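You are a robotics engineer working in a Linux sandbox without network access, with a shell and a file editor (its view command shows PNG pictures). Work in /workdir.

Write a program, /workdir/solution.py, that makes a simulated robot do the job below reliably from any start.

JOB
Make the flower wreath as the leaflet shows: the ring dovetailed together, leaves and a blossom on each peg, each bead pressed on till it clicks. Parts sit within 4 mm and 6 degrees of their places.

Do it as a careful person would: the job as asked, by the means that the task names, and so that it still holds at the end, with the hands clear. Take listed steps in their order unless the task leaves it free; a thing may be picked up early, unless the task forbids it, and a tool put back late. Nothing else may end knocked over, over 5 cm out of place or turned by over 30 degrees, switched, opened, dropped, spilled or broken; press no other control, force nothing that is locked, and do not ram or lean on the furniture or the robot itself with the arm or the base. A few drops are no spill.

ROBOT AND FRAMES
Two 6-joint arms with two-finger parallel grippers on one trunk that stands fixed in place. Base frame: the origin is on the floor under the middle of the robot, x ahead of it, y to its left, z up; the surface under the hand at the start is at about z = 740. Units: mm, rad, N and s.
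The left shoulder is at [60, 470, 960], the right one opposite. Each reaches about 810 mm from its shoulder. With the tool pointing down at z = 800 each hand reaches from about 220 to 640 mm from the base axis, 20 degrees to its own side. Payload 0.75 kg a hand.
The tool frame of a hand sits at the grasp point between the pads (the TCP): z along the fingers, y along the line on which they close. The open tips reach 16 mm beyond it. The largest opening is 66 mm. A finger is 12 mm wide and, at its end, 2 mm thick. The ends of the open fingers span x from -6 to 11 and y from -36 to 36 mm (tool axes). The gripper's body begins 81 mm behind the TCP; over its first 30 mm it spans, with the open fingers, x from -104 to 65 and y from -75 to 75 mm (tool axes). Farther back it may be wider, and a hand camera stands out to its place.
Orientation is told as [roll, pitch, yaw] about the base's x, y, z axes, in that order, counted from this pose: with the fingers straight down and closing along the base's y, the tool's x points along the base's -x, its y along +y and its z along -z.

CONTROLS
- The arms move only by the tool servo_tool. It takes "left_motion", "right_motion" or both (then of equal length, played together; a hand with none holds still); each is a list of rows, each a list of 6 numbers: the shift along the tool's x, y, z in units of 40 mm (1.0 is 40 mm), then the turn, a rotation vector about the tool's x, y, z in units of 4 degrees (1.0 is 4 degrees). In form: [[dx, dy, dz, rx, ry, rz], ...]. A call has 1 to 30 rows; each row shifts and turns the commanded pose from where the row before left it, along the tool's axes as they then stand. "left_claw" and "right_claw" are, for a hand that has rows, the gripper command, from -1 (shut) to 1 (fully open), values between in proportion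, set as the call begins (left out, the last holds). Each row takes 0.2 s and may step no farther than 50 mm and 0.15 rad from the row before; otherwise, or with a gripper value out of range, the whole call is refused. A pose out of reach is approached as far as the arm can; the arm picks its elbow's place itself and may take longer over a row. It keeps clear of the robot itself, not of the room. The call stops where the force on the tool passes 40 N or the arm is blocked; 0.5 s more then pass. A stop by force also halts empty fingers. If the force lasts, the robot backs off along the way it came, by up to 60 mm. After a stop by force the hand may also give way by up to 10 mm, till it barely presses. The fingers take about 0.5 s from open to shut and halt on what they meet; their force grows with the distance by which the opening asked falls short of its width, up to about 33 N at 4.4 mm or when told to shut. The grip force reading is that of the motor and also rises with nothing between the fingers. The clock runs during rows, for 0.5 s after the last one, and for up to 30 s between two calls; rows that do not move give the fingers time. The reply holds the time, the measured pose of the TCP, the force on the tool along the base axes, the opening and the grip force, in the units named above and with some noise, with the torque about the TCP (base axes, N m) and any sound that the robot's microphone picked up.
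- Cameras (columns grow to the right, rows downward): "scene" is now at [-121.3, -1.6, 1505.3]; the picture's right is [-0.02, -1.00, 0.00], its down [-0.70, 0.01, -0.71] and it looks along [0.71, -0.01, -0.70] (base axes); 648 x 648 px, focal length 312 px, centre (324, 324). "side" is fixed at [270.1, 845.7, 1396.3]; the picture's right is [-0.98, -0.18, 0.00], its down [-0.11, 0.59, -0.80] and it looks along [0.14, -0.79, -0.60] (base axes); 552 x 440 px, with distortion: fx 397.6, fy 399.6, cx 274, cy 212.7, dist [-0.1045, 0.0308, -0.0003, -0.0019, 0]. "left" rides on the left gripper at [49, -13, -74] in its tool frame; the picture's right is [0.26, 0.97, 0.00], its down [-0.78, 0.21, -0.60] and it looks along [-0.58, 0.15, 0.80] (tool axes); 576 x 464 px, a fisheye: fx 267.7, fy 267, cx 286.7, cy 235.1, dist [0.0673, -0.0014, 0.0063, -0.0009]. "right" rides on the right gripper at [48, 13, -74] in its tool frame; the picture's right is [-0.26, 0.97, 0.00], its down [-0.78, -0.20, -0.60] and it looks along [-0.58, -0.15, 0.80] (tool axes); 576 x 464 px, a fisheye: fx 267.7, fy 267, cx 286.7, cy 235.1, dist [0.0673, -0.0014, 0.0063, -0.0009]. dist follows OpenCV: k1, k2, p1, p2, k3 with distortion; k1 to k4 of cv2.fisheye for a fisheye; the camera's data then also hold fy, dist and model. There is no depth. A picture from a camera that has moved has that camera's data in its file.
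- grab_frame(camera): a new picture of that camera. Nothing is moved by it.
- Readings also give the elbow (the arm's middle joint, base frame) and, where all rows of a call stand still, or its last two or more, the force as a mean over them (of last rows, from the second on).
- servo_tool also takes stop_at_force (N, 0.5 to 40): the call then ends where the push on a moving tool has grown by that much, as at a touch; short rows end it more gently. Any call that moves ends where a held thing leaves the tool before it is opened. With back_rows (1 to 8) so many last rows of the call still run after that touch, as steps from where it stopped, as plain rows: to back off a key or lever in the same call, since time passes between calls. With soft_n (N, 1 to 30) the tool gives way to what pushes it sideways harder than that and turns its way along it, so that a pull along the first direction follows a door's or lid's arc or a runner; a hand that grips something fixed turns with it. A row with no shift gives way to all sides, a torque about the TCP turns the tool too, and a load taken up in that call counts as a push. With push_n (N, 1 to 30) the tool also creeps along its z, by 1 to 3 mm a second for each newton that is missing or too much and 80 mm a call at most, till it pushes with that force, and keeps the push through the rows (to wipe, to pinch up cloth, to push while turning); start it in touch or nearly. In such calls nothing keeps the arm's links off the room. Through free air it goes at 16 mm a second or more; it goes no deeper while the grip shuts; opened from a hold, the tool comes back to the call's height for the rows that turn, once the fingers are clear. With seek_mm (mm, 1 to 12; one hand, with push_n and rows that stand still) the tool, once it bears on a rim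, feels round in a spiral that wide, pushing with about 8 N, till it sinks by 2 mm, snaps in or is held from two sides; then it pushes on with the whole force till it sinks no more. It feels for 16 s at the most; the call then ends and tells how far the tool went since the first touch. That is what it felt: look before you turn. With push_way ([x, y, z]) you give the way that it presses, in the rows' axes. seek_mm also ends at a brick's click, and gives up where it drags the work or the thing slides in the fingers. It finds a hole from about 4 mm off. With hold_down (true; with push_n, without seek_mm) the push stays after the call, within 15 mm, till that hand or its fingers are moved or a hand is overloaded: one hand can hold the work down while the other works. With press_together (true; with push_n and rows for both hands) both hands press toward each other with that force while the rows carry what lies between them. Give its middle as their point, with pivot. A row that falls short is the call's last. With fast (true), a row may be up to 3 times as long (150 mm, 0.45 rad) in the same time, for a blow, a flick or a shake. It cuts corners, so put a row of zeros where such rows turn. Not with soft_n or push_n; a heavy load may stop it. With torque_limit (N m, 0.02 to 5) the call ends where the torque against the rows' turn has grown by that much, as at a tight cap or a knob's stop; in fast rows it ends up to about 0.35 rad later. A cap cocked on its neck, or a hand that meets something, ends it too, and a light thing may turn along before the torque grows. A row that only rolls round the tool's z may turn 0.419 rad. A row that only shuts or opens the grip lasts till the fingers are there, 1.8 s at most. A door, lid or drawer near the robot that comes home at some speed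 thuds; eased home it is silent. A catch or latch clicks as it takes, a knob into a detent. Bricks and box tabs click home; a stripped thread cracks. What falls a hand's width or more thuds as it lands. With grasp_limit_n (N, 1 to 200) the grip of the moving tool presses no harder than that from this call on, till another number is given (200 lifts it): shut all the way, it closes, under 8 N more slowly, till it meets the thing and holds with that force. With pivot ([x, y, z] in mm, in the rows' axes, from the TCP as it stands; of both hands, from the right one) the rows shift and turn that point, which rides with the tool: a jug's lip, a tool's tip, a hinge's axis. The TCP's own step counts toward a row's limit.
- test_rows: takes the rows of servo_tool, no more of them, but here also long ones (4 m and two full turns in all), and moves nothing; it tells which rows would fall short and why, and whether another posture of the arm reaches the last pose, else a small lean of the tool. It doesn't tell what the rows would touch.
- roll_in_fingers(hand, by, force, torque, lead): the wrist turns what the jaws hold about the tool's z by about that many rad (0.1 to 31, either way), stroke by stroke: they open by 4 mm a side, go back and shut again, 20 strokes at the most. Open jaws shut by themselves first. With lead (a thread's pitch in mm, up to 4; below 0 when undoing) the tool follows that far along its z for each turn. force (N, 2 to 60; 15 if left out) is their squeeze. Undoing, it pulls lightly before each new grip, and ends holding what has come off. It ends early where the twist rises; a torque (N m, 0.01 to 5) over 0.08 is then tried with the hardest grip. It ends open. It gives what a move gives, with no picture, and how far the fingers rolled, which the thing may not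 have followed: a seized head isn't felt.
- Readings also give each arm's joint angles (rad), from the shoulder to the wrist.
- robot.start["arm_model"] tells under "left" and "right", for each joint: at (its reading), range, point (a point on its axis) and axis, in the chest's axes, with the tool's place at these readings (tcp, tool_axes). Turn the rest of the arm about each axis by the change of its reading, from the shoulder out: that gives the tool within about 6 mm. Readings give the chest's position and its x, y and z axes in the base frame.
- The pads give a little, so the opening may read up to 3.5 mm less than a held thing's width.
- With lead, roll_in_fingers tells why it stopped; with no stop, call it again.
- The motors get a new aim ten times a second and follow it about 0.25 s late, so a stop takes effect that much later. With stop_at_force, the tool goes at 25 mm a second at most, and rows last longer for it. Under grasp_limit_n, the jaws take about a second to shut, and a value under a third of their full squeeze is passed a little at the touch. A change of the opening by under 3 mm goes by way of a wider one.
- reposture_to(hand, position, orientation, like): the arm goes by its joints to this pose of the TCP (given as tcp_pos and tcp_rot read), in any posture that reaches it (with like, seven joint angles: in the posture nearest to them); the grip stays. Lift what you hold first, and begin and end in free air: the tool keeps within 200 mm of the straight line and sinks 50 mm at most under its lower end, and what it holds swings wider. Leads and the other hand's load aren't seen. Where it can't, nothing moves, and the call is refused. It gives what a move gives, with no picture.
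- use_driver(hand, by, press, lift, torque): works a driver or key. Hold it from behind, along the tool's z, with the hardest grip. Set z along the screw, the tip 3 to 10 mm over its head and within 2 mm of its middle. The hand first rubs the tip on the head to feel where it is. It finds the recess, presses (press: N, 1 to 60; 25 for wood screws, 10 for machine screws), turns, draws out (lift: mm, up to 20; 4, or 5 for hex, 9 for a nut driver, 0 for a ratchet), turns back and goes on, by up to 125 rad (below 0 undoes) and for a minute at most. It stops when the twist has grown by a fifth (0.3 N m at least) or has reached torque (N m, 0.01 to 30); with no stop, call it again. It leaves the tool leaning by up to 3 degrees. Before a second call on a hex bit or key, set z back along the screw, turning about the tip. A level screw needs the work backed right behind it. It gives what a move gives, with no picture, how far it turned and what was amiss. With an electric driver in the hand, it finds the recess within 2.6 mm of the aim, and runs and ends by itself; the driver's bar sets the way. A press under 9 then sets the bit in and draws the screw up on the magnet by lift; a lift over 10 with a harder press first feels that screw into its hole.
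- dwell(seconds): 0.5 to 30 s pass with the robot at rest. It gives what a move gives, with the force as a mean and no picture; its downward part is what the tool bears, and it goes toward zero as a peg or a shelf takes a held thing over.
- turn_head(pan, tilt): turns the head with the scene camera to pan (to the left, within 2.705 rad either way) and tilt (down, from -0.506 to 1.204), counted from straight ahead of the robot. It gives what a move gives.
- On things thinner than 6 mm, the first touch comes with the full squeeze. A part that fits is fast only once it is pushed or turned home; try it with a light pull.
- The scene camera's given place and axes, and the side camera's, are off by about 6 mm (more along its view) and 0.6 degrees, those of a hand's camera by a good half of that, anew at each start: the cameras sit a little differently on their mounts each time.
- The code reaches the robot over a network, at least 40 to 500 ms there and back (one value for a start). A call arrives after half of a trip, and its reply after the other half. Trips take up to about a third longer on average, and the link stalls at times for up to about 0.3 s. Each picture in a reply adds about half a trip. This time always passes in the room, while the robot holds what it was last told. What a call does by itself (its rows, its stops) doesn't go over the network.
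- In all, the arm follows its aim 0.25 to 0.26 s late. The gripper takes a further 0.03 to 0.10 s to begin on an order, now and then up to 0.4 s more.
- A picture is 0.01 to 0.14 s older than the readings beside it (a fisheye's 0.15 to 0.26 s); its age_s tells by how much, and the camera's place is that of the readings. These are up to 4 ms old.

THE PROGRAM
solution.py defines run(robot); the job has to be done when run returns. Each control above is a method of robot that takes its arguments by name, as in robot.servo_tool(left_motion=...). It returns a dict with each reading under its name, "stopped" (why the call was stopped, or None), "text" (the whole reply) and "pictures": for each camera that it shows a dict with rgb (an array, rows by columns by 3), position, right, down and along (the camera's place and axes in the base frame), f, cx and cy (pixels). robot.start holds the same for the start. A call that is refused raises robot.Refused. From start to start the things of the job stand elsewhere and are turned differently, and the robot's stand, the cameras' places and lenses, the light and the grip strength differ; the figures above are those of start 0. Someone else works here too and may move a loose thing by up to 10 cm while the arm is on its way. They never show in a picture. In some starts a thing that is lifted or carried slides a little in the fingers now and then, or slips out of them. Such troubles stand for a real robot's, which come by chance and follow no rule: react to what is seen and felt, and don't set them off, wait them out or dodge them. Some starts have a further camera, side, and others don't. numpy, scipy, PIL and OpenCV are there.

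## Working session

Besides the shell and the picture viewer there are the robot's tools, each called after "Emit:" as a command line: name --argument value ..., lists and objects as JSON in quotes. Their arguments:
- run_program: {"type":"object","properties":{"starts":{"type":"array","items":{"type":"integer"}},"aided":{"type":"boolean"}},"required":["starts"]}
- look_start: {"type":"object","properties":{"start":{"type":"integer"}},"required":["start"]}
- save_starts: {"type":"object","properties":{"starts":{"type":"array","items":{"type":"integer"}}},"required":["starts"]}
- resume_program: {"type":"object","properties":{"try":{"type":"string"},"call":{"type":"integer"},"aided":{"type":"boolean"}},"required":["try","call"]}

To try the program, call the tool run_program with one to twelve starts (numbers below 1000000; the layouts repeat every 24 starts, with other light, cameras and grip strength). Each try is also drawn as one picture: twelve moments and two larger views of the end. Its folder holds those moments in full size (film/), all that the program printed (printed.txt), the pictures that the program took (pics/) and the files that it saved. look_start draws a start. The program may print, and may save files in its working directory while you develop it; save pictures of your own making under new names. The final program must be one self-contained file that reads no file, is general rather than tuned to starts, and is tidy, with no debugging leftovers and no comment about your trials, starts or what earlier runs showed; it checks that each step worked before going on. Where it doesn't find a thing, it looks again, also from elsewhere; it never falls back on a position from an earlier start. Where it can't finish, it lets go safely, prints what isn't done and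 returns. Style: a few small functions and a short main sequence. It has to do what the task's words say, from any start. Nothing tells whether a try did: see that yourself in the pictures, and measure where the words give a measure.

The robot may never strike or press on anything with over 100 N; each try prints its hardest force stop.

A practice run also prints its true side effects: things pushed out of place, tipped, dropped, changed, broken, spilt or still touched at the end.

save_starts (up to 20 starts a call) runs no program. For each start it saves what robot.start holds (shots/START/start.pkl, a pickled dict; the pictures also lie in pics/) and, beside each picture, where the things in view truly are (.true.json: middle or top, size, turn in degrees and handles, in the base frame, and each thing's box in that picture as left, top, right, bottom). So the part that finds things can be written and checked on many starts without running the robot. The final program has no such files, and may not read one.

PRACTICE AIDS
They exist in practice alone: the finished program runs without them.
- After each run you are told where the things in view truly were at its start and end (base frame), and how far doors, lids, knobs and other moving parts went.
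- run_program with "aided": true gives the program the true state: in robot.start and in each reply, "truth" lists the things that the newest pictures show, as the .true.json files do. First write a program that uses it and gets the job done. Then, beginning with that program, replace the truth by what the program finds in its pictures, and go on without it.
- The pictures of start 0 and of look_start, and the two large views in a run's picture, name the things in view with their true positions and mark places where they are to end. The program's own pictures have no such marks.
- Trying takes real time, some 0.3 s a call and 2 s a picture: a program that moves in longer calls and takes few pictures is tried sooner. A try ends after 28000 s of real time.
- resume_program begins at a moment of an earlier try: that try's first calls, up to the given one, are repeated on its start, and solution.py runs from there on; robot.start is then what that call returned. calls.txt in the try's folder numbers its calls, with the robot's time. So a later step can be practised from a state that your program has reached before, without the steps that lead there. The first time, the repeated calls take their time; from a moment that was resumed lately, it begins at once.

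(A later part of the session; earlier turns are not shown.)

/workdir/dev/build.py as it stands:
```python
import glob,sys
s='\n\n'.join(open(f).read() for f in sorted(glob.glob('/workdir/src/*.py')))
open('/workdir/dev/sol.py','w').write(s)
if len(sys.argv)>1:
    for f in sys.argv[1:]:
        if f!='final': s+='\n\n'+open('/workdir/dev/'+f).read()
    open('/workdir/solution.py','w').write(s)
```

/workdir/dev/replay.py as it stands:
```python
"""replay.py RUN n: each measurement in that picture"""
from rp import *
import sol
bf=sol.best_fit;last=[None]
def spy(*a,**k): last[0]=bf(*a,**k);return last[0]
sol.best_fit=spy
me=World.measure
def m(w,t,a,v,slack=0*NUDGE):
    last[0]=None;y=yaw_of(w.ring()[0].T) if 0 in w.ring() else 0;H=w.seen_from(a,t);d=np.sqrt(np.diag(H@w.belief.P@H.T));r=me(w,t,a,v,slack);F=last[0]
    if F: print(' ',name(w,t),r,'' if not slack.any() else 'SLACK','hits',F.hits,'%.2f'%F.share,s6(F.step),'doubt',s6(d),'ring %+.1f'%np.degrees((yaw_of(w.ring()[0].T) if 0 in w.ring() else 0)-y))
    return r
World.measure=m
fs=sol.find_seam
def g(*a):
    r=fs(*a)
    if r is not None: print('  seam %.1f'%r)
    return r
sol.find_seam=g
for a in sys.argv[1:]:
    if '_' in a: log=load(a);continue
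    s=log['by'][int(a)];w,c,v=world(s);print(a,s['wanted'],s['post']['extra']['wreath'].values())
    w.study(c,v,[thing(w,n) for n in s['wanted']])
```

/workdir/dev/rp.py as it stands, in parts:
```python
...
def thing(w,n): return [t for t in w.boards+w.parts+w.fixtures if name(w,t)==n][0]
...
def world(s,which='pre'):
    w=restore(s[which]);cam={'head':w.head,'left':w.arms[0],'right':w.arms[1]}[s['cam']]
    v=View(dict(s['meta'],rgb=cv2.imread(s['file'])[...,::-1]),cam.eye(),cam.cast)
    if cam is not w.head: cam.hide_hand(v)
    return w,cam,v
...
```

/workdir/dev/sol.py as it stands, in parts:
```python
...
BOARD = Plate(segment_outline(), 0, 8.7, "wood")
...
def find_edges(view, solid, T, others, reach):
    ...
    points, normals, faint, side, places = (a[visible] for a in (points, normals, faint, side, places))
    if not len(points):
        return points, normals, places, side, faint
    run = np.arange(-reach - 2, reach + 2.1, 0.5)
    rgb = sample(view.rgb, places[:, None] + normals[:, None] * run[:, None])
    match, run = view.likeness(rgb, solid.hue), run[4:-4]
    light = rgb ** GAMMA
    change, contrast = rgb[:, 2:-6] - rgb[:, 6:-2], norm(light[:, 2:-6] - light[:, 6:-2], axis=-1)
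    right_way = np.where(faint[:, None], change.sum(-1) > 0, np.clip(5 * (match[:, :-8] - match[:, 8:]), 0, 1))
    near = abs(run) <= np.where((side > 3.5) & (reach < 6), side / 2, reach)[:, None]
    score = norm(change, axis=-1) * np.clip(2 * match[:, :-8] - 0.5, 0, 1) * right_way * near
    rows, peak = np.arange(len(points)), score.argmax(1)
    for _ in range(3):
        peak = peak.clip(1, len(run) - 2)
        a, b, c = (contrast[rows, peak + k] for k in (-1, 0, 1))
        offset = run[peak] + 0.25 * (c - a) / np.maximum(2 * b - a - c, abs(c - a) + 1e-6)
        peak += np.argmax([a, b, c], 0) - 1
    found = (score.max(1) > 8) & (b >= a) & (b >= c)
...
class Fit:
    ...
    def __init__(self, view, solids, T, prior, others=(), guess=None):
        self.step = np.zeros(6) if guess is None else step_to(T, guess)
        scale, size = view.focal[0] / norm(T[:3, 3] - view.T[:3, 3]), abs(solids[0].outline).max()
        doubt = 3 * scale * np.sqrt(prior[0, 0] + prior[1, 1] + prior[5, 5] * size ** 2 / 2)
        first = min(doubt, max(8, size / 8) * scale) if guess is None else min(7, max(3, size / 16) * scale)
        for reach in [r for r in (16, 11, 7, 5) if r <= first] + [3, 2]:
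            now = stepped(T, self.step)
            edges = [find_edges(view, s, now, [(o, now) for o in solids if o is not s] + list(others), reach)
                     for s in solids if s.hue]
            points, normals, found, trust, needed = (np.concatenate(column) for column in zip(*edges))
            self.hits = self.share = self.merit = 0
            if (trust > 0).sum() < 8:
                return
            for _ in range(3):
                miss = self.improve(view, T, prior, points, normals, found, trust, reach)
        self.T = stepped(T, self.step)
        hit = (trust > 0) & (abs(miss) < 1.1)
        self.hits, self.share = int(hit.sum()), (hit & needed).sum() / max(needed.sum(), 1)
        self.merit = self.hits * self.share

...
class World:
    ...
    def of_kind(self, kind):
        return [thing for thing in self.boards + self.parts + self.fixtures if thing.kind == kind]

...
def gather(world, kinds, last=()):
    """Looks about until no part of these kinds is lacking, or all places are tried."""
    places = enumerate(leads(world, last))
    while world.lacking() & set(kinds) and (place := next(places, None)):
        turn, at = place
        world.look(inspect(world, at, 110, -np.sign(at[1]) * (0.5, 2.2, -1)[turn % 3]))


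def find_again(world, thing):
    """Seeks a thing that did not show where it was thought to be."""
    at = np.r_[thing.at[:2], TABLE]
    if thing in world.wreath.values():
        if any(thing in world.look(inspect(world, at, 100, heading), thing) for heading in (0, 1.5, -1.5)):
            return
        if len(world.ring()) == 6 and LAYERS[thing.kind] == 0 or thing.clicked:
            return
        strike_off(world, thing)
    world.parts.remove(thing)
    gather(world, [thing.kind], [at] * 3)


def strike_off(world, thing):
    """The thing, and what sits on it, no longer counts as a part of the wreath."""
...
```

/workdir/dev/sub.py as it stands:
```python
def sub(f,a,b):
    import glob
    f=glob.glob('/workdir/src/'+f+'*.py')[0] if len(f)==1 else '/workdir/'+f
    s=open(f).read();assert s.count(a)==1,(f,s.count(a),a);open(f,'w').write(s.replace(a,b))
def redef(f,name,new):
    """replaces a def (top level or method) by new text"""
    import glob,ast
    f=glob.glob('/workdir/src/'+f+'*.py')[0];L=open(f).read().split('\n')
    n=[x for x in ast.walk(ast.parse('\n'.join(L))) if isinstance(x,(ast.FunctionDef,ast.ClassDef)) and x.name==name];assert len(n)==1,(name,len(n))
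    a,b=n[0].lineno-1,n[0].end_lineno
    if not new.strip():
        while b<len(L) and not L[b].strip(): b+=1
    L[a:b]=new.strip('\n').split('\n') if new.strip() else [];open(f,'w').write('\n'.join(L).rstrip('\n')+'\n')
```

View /workdir/tmp/m.png

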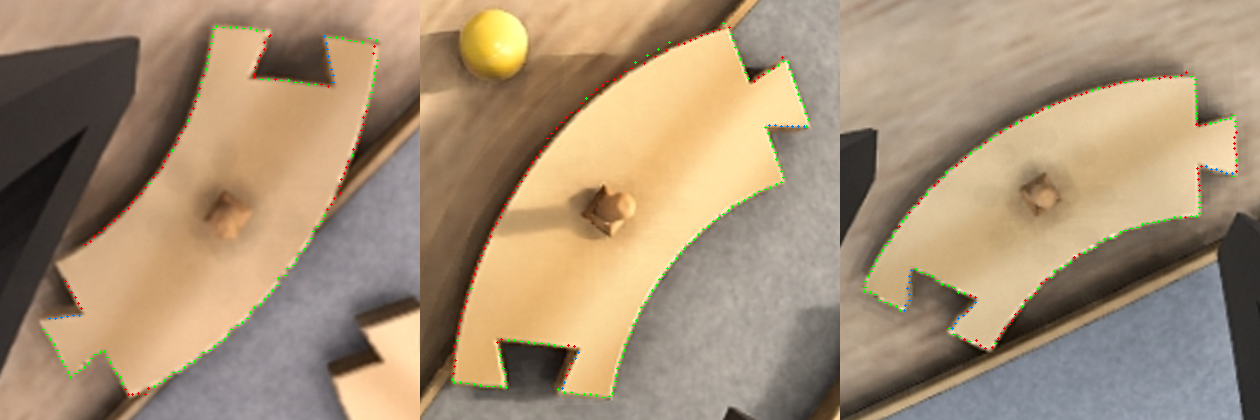

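```bash
cd /workdir && cat > dev/e1.py <<'E'
from sub import *
sub('c','''    right_way = np.where(faint[:, None], change.sum(-1) > 0, np.clip(5 * (match[:, :-8] - match[:, 8:]), 0, 1))
''','''    darker, paler = change.sum(-1) > 0, np.clip(5 * (match[:, :-8] - match[:, 8:]), 0, 1)
    on_wood = 0.25 * darker * (solid is BOARD) * (side[:, None] <= 1.5)
    right_way = np.where(faint[:, None], darker, np.maximum(paler, on_wood))
''')
sub('c','''        self.hits, self.share = int(hit.sum()), (hit & needed).sum() / max(needed.sum(), 1)
''','''        columns = points[:, :2] @ (1, 1j)
        self.hits, self.share = int(hit.sum()), np.isin(columns[needed], columns[hit]).sum() / max(needed.sum(), 1)
''')
sub('h','''    gather(world, [thing.kind], [at] * 3)
''','''    gather(world, [thing.kind], [at] * 3)
    for found in world.of_kind(thing.kind):
        found.failures += thing.failures * (norm(found.at - thing.at) < 15)
''')
E
python3 dev/e1.py; python3 dev/build.py; python3 dev/replay.py 21_22 40 118 21_13 37 21_20 35 | grep "se4" | cut -c1-70; cat > dev/rel.sh <<'E'
#!/bin/bash
# rel.sh RUN START t0 t1
awk -v a=$3 -v b=$4 '$1>=a && $1<=b' /workdir/runs/$(printf %03d $1)_start$2/log.txt | grep "rel \|ENGAGED\|PUT\|PICK\|TROUB\|STRIKE" | sed "s/ *rel //;s/ j3.*//;s/call [0-9]* //;s/ (.*lean/ lean/;s/^ *//;s/ \['.*//;s/|[^]]*\] \[/ ;/" | tr '\n' ' '; echo
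E
chmod +x dev/rel.sh; dev/rel.sh 21 15 440 655 | cut -c1-1500; echo; dev/rel.sh 21 18 380 575 | cut -c1-1100
```

```text
40 ['se4'] dict_values(['bo0', 'se0'])
  se4 True  hits 134 0.72 [1.16 0.18 0.95|0.46 -0.08 -0.75] doubt [1.3
118 ['se4'] dict_values(['bo0', 'se0', 'se2', 'se3', 'se1'])
  se4 False  hits 119 0.56 [0.74 -0.03 0.49|0.92 -0.11 -0.83] doubt [1
  se4 False  hits 121 0.57 [1.24 -0.17 0.53|0.88 -0.03 -0.79] doubt [0
  se4 False SLACK hits 122 0.57 [1.26 -0.19 0.51|1.06 -0.16 -0.79] dou
37 ['se4'] dict_values(['bo0', 'se2', 'se0'])
  se4 True  hits 168 0.84 [-0.89 0.01 -1.50|0.91 0.60 0.01] doubt [1.2
35 ['se4'] dict_values(['bo0', 'se3'])
  se4 True  hits 151 0.73 [-0.44 0.47 0.09|0.09 0.38 0.22] doubt [1.30
442 PUT se4 (495.2 -177.8 742.8 y-61.4 t0.0) 0[0.4 -0.6 0.1|-0.5 0.0 -0.1] 442 PICK se0 right cost 5.3 w42 lean -22 at [-6.9 35.6  3.9] to (400.2 -175.5 743.0 y-121.4 t0.0) 481[0.9 -1.3 4.3|0.4 0.7 -0.4] 481  ENGAGED 487 PUT se0 (402.1 -175.8 742.8 y-120.9 t0.0) 5[-0.5 -0.9 -0.1|0.1 -0.0 -0.3] 487 PICK se1 left cost 2.5 w42 lean 20 at [0.  0.  3.9] to (355.4 -94.4 743.0 y179.9 t0.0) 526[-0.6 0.7 9.6 ;-3.4 0.4 12.6|-5.7 0.6 1.0] 527[-0.0 -1.9 14.4 ;-4.4 -1.2 19.6|-6.9 -0.3 0.1] 532[0.2 0.4 8.3 ;-5.4 -0.7 10.6|-5.2 0.8 -0.4] 534[-0.4 -1.3 12.4 ;-5.2 -1.5 17.9|-7.1 0.1 0.2] 543[-1.5 1.7 9.4 ;-6.2 0.4 10.6|-4.7 0.5 -0.2] 545[-0.2 -1.3 14.2 ;-3.8 -1.9 19.0|-6.6 0.3 0.1] 548[-0.5 0.2 7.4 ;-4.4 -1.6 11.3|-6.2 0.2 0.1] 551[-0.6 0.4 5.5 ;-5.0 -2.5 11.2|-3.4 0.6 -0.0] 555[4.2 2.6 0.0 ;-0.6 -0.9 4.8|-2.9 0.2 -0.2] 561[-2.3 5.5 9.7 ;0.7 1.9 0.6|1.5 -0.6 3.9] 564[0.4 0.6 12.0 ;-2.3 -2.7 2.6|1.9 0.5 0.4] 573[0.3 1.7 9.1 ;-1.9 -2.0 1.0|1.0 -0.8 0.1] 576[-0.4 0.4 11.9 ;-2.1 -3.0 2.4|2.0 0.5 0.4] 582[0.1 1.0 8.8 ;-1.8 -2.7 1.2|0.8 -0.3 0.2] 584[0.0 -0.7 11.8 ;-2.4 -4.2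 2.3|2.0 0.3 -0.2] 588[-0.9 0.3 8.8 ;-2.7 -3.5 1.5|0.6 -0.2 0.0] 591[-0.7 -1.5 14.4 ;-3.4 -4.9 4.7|2.2 -0.1 -0.7] 597[-0.8 0.9 8.9 ;-2.1 -3.1 1.2|0.8 -0.7 0.2] 599[-0.4 1.4 13.1 ;-1.6 -2.0 3.4|2.0 0.2 0.6] 604[-0.5 1.5 9.4 ;-2.2 -2.2 1.6|0.8 -0.6 -0.0] 606[-1.0 -0.0 13.2 ;-2.3 -3.3 3.4|2.1 0.1 0.4] 618[-0.6 1.9 9.4 ;-1.9 -1.8 2.0|0.6 0.0 0.3] 620[0.3 0.7 11.5 ;-1.5 -2.7 1.3|2.4 0.0 0.1] 626[-0.1 1.2 9.1 ;-1.8 -2.4 1.6|0.7 -0.1 0

404[0.5 -1.1 3.1|-0.2 -0.1 0.0] 404  ENGAGED 410 PUT se3 (445.9 -110.5 742.9 y-121.7 t0.0) 5[0.5 -0.2 0.1|0.0 0.0 -0.3] 410 PICK se4 left cost 4.0 w42 lean 37 at [0.  0.  4.5] to (400.6 -28.3 743.0 y178.8 t0.0) 451[-0.5 0.4 9.0 ;-1.0 0.1 11.9|-5.6 1.2 -0.0] 454[1.4 -2.0 14.0 ;0.8 -1.5 20.9|-7.9 -0.2 -0.0] 462[-1.2 0.1 9.2 ;-1.2 -0.9 9.5|-4.0 0.7 0.1] 465[0.4 -1.9 14.9 ;0.4 -1.1 21.5|-7.8 -0.1 0.3] 471[-0.7 -0.1 9.2 ;-1.3 -0.9 9.5|-4.0 0.4 -0.2] 473[0.4 -0.7 12.6 ;0.7 -0.2 19.3|-7.9 0.1 0.7] 477[0.7 -1.9 5.1 ;-2.2 -3.0 11.0|-3.5 -0.3 0.5] 482[4.2 0.8 0.4 ;0.3 -0.8 4.2|-2.3 0.6 -0.1] 492[-2.1 -6.2 10.4 ;-15.6 -3.7 2.3|1.1 -0.5 -6.7] 494[-0.3 -1.9 13.8 ;-1.1 -0.5 2.0|3.3 -0.1 0.0] 502[1.1 -2.9 11.1 ;-1.0 -1.3 4.7|0.0 0.2 -0.0] 504[1.0 -2.0 13.6 ;-0.6 -0.0 1.7|3.3 -0.3 -0.0] 507[1.3 -0.0 12.9 ;-0.3 0.6 2.5|2.4 0.6 -1.2] 509[-0.2 -0.5 14.0 ;0.2 0.1 2.0|3.3 -0.2 0.1] 512[-2.2 0.7 12.0 ;-0.4 1.7 7.3|-1.1 1.0 0.3] 514[-0.0 -3.5 13.7 ;0.9 -1.3 20.7|-8.0 -0.4 -0.1] 522[-2.6 1.9 10.8 ;-1.2 2.8 11.0|-4.2 0.1 0.2] 524[0.0 -0.9 13.3 ;2.1 1.5 18.8|-7.3 -0.3 0.7] 528[-0.7 0.9 10.2 ;0.8 1.8 7.2|-2.3 
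```

```bash
cd /workdir && wc -l src/*.py && ls
```

```text
  108 src/a_geometry.py
  161 src/b_parts.py
  256 src/c_vision.py
  253 src/d_arms.py
  425 src/e_world.py
  240 src/f_plan.py
  308 src/g_skills.py
  182 src/h_main.py
 1933 total
dev
log.txt
pics
runs
shots
solution.py
src
start0
tmp
```

```bash
cd /workdir && cat src/g_skills.py
```

```text
# ----------------------------------------------------------------------------- handling

CARRY_HEIGHT = TABLE + 62
ORIGIN = np.zeros((1, 3))

# A dovetail or a peg for the held thing. seat(height) is the thing's pose when its points are that far
# over their places, entry the height at which they go in, and tolerance how well they must be aimed.
Fitting = collections.namedtuple("Fitting", "seat points entry tolerance")


def headroom(world, arm, hand):
    """How far hand and load are above the height at which they pass over everything."""
    points = hand_points(60)
    if arm.held:
        points = np.vstack([points, apply(arm.held.T, at_height(arm.held.solids[0].rim, 0))])
    points = apply(hand, points)
    room = (points[:, 2] - CARRY_HEIGHT).min()
    for leaflet in world.of_kind("leaflet"):
        local = apply(inv(leaflet.T), points)
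        room = min(room, (2 * local[:, 2] - 30 + 4 * np.maximum(0, abs(local[:, 1]) - 235)).min())
    return room


def travel(world, arm, hand, opening=None):
    """Goes up, over everything, and down to this pose or as near over it as is safe."""
    lack = -headroom(world, arm, arm.hand())
    start = arm.joints_for(raised(arm.hand(), max(0, lack)))
    end = np.clip(arm.joints_for(raised(hand, max(0, -headroom(world, arm, hand)))), LOWEST - SPARE, HIGHEST + SPARE)
    path = list(np.linspace(arm.q, start, 2 + int(lack / 20))[1:]) if lack > 5 else []
    for q in np.linspace(start, end, 2 + int(norm((end - start) * (14, 12, 10, 6, 8, 8))))[1:]:
        for _ in range(2):
            q[1] += min(0, headroom(world, arm, arm.hand(q))) / norm(chain(q)[:2, 3])
        path.append(q)
    arm.follow(path, opening, rest=3)


def park(world, arm):
    """Takes the arm out to its own side, clear of the other arm and of the head's view."""
    if not arm.parked:
        hand = pose((330, 620 * arm.sign, 990)) @ DOWN
        if arm.hand()[2, 3] < 950:
            travel(world, arm, hand, 66)
        arm.reposture(arm.joints_for(hand))
        arm.parked = True


def make_way(world, arm):
    for other in world.arms:
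        if other is not arm:
            park(world, other)


def viewpoint(arm, at, distance, heading):
    """A hand pose that shows the point well, turned as near to the heading as the arm allows."""
    turns = list(itertools.product(np.arange(-pi, pi, pi / 12), (-0.6, -0.3, 0, 0.3, 0.6, 0.9)))
    hands = np.array([pose(at, (heading + yaw) * UP) @ about("y", lean) for yaw, lean in turns])
    hands = hands @ DOWN @ pose((0.25 * distance - 20, 0, -distance))
    costs = arm.strain(hands) + [abs(yaw) + abs(lean - 0.15) + 8 * max(0, -lean) for yaw, lean in turns]
    if np.isfinite(costs.min()):
        return hands[costs.argmin()]
    return viewpoint(arm, 0.9 * at + 0.1 * np.array([450, 350 * arm.sign, TABLE]), distance, heading)


def inspect(world, at, distance, heading=0.0, arm=None):
    """Brings the camera of this arm, or else of the nearer one, over a point. Gives that arm."""
    arm = arm or min(world.arms, key=lambda arm: norm(at - arm.shoulder[:3, 3]) + 100 * arm.parked)
    make_way(world, arm)
    travel(world, arm, viewpoint(arm, at, distance, heading), 66)
    return arm


def get_bearings(world, arm):
    """Looks over the arm's side of the table, which also shows the errors of its readings."""
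    mat, tray = world.of_kind("mat")[0], max(world.of_kind("tray"), key=lambda tray: arm.sign * tray.at[1])
    for heading in (0, 0.6, -0.6):
        inspect(world, apply(tray.T, (-20, -110 * arm.sign, 10)), 210, heading, arm)
        if world.anchor(arm):
            break
    else:
        raise Trouble(f"the {arm.side} camera shows nothing known")
    for board, at, heading in ((tray, (-60, 110), 1.5), (tray, (110, 100), 0.3), (tray, (110, -90), -1.5),
                               (mat, (90, 40), -0.7), (mat, (-70, 30), -2)):
        world.look(inspect(world, apply(board.T, (at[0], at[1] * arm.sign, 10)), 120, heading * arm.sign, arm))


def offset(T, goal, points=ORIGIN):
    """How far these points of a body at T lie beside and above their places at the goal."""
    off = apply(T, points) - apply(goal, points)
    return norm(off[:, :2], axis=1).max(), off[:, 2].mean()


def line_up(arm, hand, tolerance, points=ORIGIN, free=True):
    """Comes down toward the pose in small steps, until the points are within the tolerance sideways."""
    lead = np.zeros(3)
    for turn in range(9):
        beside, above = offset(arm.hand(), hand, points)
        if beside < tolerance * (1 + turn / 12) and -1.5 < above < 2.5:
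            break
        if turn > 1 or turn and not free:
            lead += 0.5 * (apply(hand, points) - apply(arm.hand(), points)).mean(0).clip(-2, 2) * (1, 1, 0)
        arm.glide(pose(lead) @ raised(hand, 0.4 * above if above > -1.5 else 2), pace=6, rest=1, free=free)
    return pose(lead)


def sink(arm, hand, slack=0.6, press=3):
    """Lowers the hand to the pose, aiming up to press mm deeper if it stays short. Gives the height left."""
    for extra in np.arange(0, press + 0.1, 1.5):
        arm.glide(raised(hand, -extra), pace=8, free=False)
        if offset(arm.hand(), hand)[1] < slack:
            break
    return offset(arm.hand(), hand)[1]


def grasp(world, move):
    """Closes the fingers on the thing."""
    _, arm, thing, hold, width, _ = move
    if not np.isfinite(move.cost):
        raise Trouble(f"no hand can get at a {thing.kind}")
    planned, gape = thing.T @ hold, width + 2 * FINGER_GAP

    def confirm():
        world.expect(arm, thing)
        if norm(step_to(planned, thing.T @ hold) * np.repeat([1, max(thing.size, 20)], 3)) > 8:
            raise Trouble(f"the {thing.kind} lies otherwise than planned")

    make_way(world, arm)
    travel(world, arm, planned, 66)
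    confirm()
    arm.glide(raised(thing.T @ hold, 20), opening=max(gape, 40))
    confirm()
    arm.glide(raised(thing.T @ hold, 12), opening=gape, rest=0)
    line_up(arm, raised(thing.T @ hold, 6), 1.5)
    if sink(arm, thing.T @ hold) < 2.5:
        arm.grip(0)
        if 0.65 * width - 2.5 < arm.opening < width + 4:
            return world.attach(thing, arm)
        arm.grip(gape)
    world.shake([thing], SHOVE / 10)
    raise Trouble(f"the grasp of the {thing.kind} failed")


def handle(world, move, put, *place, lift=25):
    """Takes hold of a thing and puts it in a place. It counts against the thing if that does not go through."""
    move.thing.failures += 1
    grasp(world, move)
    if lift:
        move.arm.glide(raised(move.arm.hand(), lift), pace=8, rest=0)
    put(world, move.arm, *place)
    move.thing.failures -= 1


def let_go(world, arm, goal):
    """Opens the fingers a little, draws the hand up and looks how the thing has come to rest."""
    thing = arm.held
    world.jolt()
    world.detach(arm)
    world.shake([thing], spread(1.5, 2, 3, 3))
    arm.grip(arm.opening + 2 * FINGER_GAP + 2)
    arm.glide(raised(arm.hand(), 30), pace=10, rest=0)
    arm.glide(raised(arm.hand(), 20), opening=66)
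    world.expect(arm, thing)
    if thing.kind != "bead" and abs(thing.at[2] - goal[2, 3]) < 2.2 and tilt_of(thing.T) < 0.04:
        world.level(thing, goal[2, 3])


def hover(world, arm, fitting, anchor, ahead=0.0):
    """Carries the held thing to a little over the fitting, which is on the anchor.

    It measures on the way, first from so many mm farther toward the camera's side.
    """
    thing, (seat, points, entry, _) = arm.held, fitting
    hand = aim(arm, seat(entry + 9), points)
    travel(world, arm, pose(ahead * hand[:3, 0] * (1, 1, 0)) @ hand)
    world.shake([thing], spread(0.5, 0.5, 1, 1))
    seen = world.expect(arm, thing)
    if not arm.reaches(aim(arm, seat(0), points)):
        raise Trouble(f"the {thing.kind} is held so that its place is out of reach")
    arm.glide(aim(arm, seat(entry + 9), points))
    if (seen | world.look(arm, thing)).isdisjoint(world.wreath.values()):
        world.miss(anchor)


def set_down(world, arm, goal):
    """Puts the held thing on a free spot."""
    thing, planned = arm.held, goal @ inv(arm.held.T)
    travel(world, arm, planned)
    world.look(arm, thing)
    hand = goal @ inv(thing.T) if arm.reaches(goal @ inv(thing.T)) else planned
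    arm.glide(raised(hand, 12), rest=0)
    line_up(arm, raised(hand, 5), 2.5)
    sink(arm, hand, 1)
    let_go(world, arm, goal)


def lay_down(world, move):
    handle(world, move, set_down, move.goal)


def aim(arm, goal, points):
    """The hand's pose that brings the held thing to the goal. To spare the arm it may lean about these points."""
    swings, middle = np.arange(-0.1, 0.105, 0.01), apply(arm.held.T, points).mean(0)
    hands = goal @ inv(arm.held.T) @ np.array([pose(middle, (0, swing, 0)) for swing in swings]) @ pose(-middle)
    return hands[np.argmin(arm.strain(hands).clip(0, 25) + (swings / 0.03) ** 2)]


def rise(arm, hand, points):
    """Lifts the hand off what it touches, up to about this pose."""
    for extra in (1, 3, 5):
        arm.glide(raised(hand, extra), free=False)
        if offset(arm.hand(), hand, points)[1] > -1.5:
            break


def peck(world, arm, fitting, dither, free):
    """One try at getting the held thing into the fitting. After a miss it is lifted clear again."""
    (seat, points, entry, tolerance), thing = fitting, arm.held
    held = apply(thing.T, points)
    lead = line_up(arm, dither @ aim(arm, seat(entry + 3), points), tolerance, held, free) @ dither
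    for depth, lead in ((3.5, lead), (5, pose())):
        sink(arm, lead @ aim(arm, seat(entry - depth), points), 1.3, 1.5)
        world.jolt()
        world.look(arm, thing)
        if engaged(thing, fitting):
            return
        beside, above = offset(thing.pose, seat(0), points)
        if above > entry - 0.8 or beside > 4:
            break
    rise(arm, aim(arm, seat(entry + 4.5), points), apply(thing.T, points))
    world.look(arm, thing)


def engaged(thing, fitting):
    beside, above = offset(thing.pose, fitting.seat(0), fitting.points)
    return thing.clicked or above < fitting.entry - 2.2 and beside < 4


def engage(world, arm, fittings):
    """Gets the held thing into all of the fittings, trying round about their measured places."""
    thing = arm.held
    for turn in itertools.count():
        out = [fitting for fitting in fittings if not engaged(thing, fitting)]
        if not out:
            return
        seat, points, entry, tolerance = out[0]
        if turn == 4 + 6 * len(fittings) or not arm.reaches(aim(arm, seat(entry), points)):
            world.lost |= {segment for segment in world.ring().values() if norm(segment.at - thing.at) < 120}
            raise Trouble(f"the {thing.kind} does not go in")
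        dither = polar(tolerance * np.sqrt(max(0, turn / len(fittings) - 1) / 2), 2.4 * turn)
        peck(world, arm, out[0], pose((*dither, 0)), free=len(out) == len(fittings))


def dovetail(world, arm, k):
    """Drops a segment into the joints of its neighbours: the one before the camera first, then as on a hinge."""
    thing, ring = arm.held, world.ring()
    ways = sorted((way for way in (-1, 1) if (k + way) % 6 in ring), key=lambda way: -apply(thing.T, joint(way))[0, 0])

    def seat(way, height):
        hinged = apply(thing.pose, joint(-way))[:, 2].mean() < MAT + 6.8
        other_end = height if len(ways) == 1 else min(2, height) if hinged else height + 6.5
        asked = flat(ring[(k + way) % 6].T @ round_ring(-way * pi / 3), MAT + height)
        T = gap_in(ring, k) @ about("x", way * (height - other_end) / RING)
        return pose((apply(asked, joint(way)) - apply(T, joint(way))).mean(0)) @ T

    fittings = [Fitting(functools.partial(seat, way), joint(way), 9, 0.5) for way in ways]
    ahead = np.clip(apply(thing.T, joint(ways[0]))[:, 0].mean() - 15, 0, 30)
    hover(world, arm, fittings[0], ring[(k + ways[0]) % 6], ahead)
    engage(world, arm, fittings)
    sink(arm, aim(arm, gap_in(ring, k), ORIGIN), 1.5)
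    let_go(world, arm, gap_in(ring, k))


def thread(world, arm, k, spin):
    """Slips a leaf spray, a blossom or a bead over peg number k."""
    entry = PEG_TOP - 1 - spin[2, 3] - arm.held.solids[0].low
    peg = Fitting(lambda height: flat(world.ring()[k].T, MAT + height) @ spin, ORIGIN, entry, 0.9)
    hover(world, arm, peg, world.ring()[k])
    engage(world, arm, [peg])
    settle(world, arm, k)


def settle(world, arm, k):
    """Takes the held thing down its peg. Felt is let go before the finger tips touch what lies below."""
    thing, below = arm.held, world.stack(k)[-1]
    seats = seat_of(world.ring(), thing.kind, k) @ spins(thing.kind)
    seat = seats[np.argmax(seats[:, :3, 0] @ thing.pose[:3, 0])]
    hand = aim(arm, seat, ORIGIN)
    if thing.kind == "bead":
        sink(arm, hand, press=0)
        press_home(world, arm)
    else:
        tips = apply(hand, np.vstack(both_fingers(TIP, arm.opening)))[:, 2].min()
        hand = raised(hand, max(1, below.at[2] + below.solids[0].high + 1.2 - tips))
        lead = line_up(arm, raised(hand, 3), 0.8, thing.T[None, :3, 3], free=False) if offset(arm.hand(), hand)[1] > 3 else pose()
        sink(arm, lead @ hand, 1.5, 1.5)
    let_go(world, arm, seat)


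def press_home(world, arm):
    """Bears down on the held bead, harder and harder, until it clicks."""
    start, lead = arm.joints_for(raised(arm.hand(), -2)), arm.lead_per_newton()
    for force in range(3, 22, 3):
        arm.follow([start + (force - 1.5) * lead, start + force * lead], free=False)
        if arm.held.clicked:
            break
    arm.follow([arm.q], free=False)
    world.jolt()
    if not arm.held.clicked:
        raise Trouble("the bead does not click")
```

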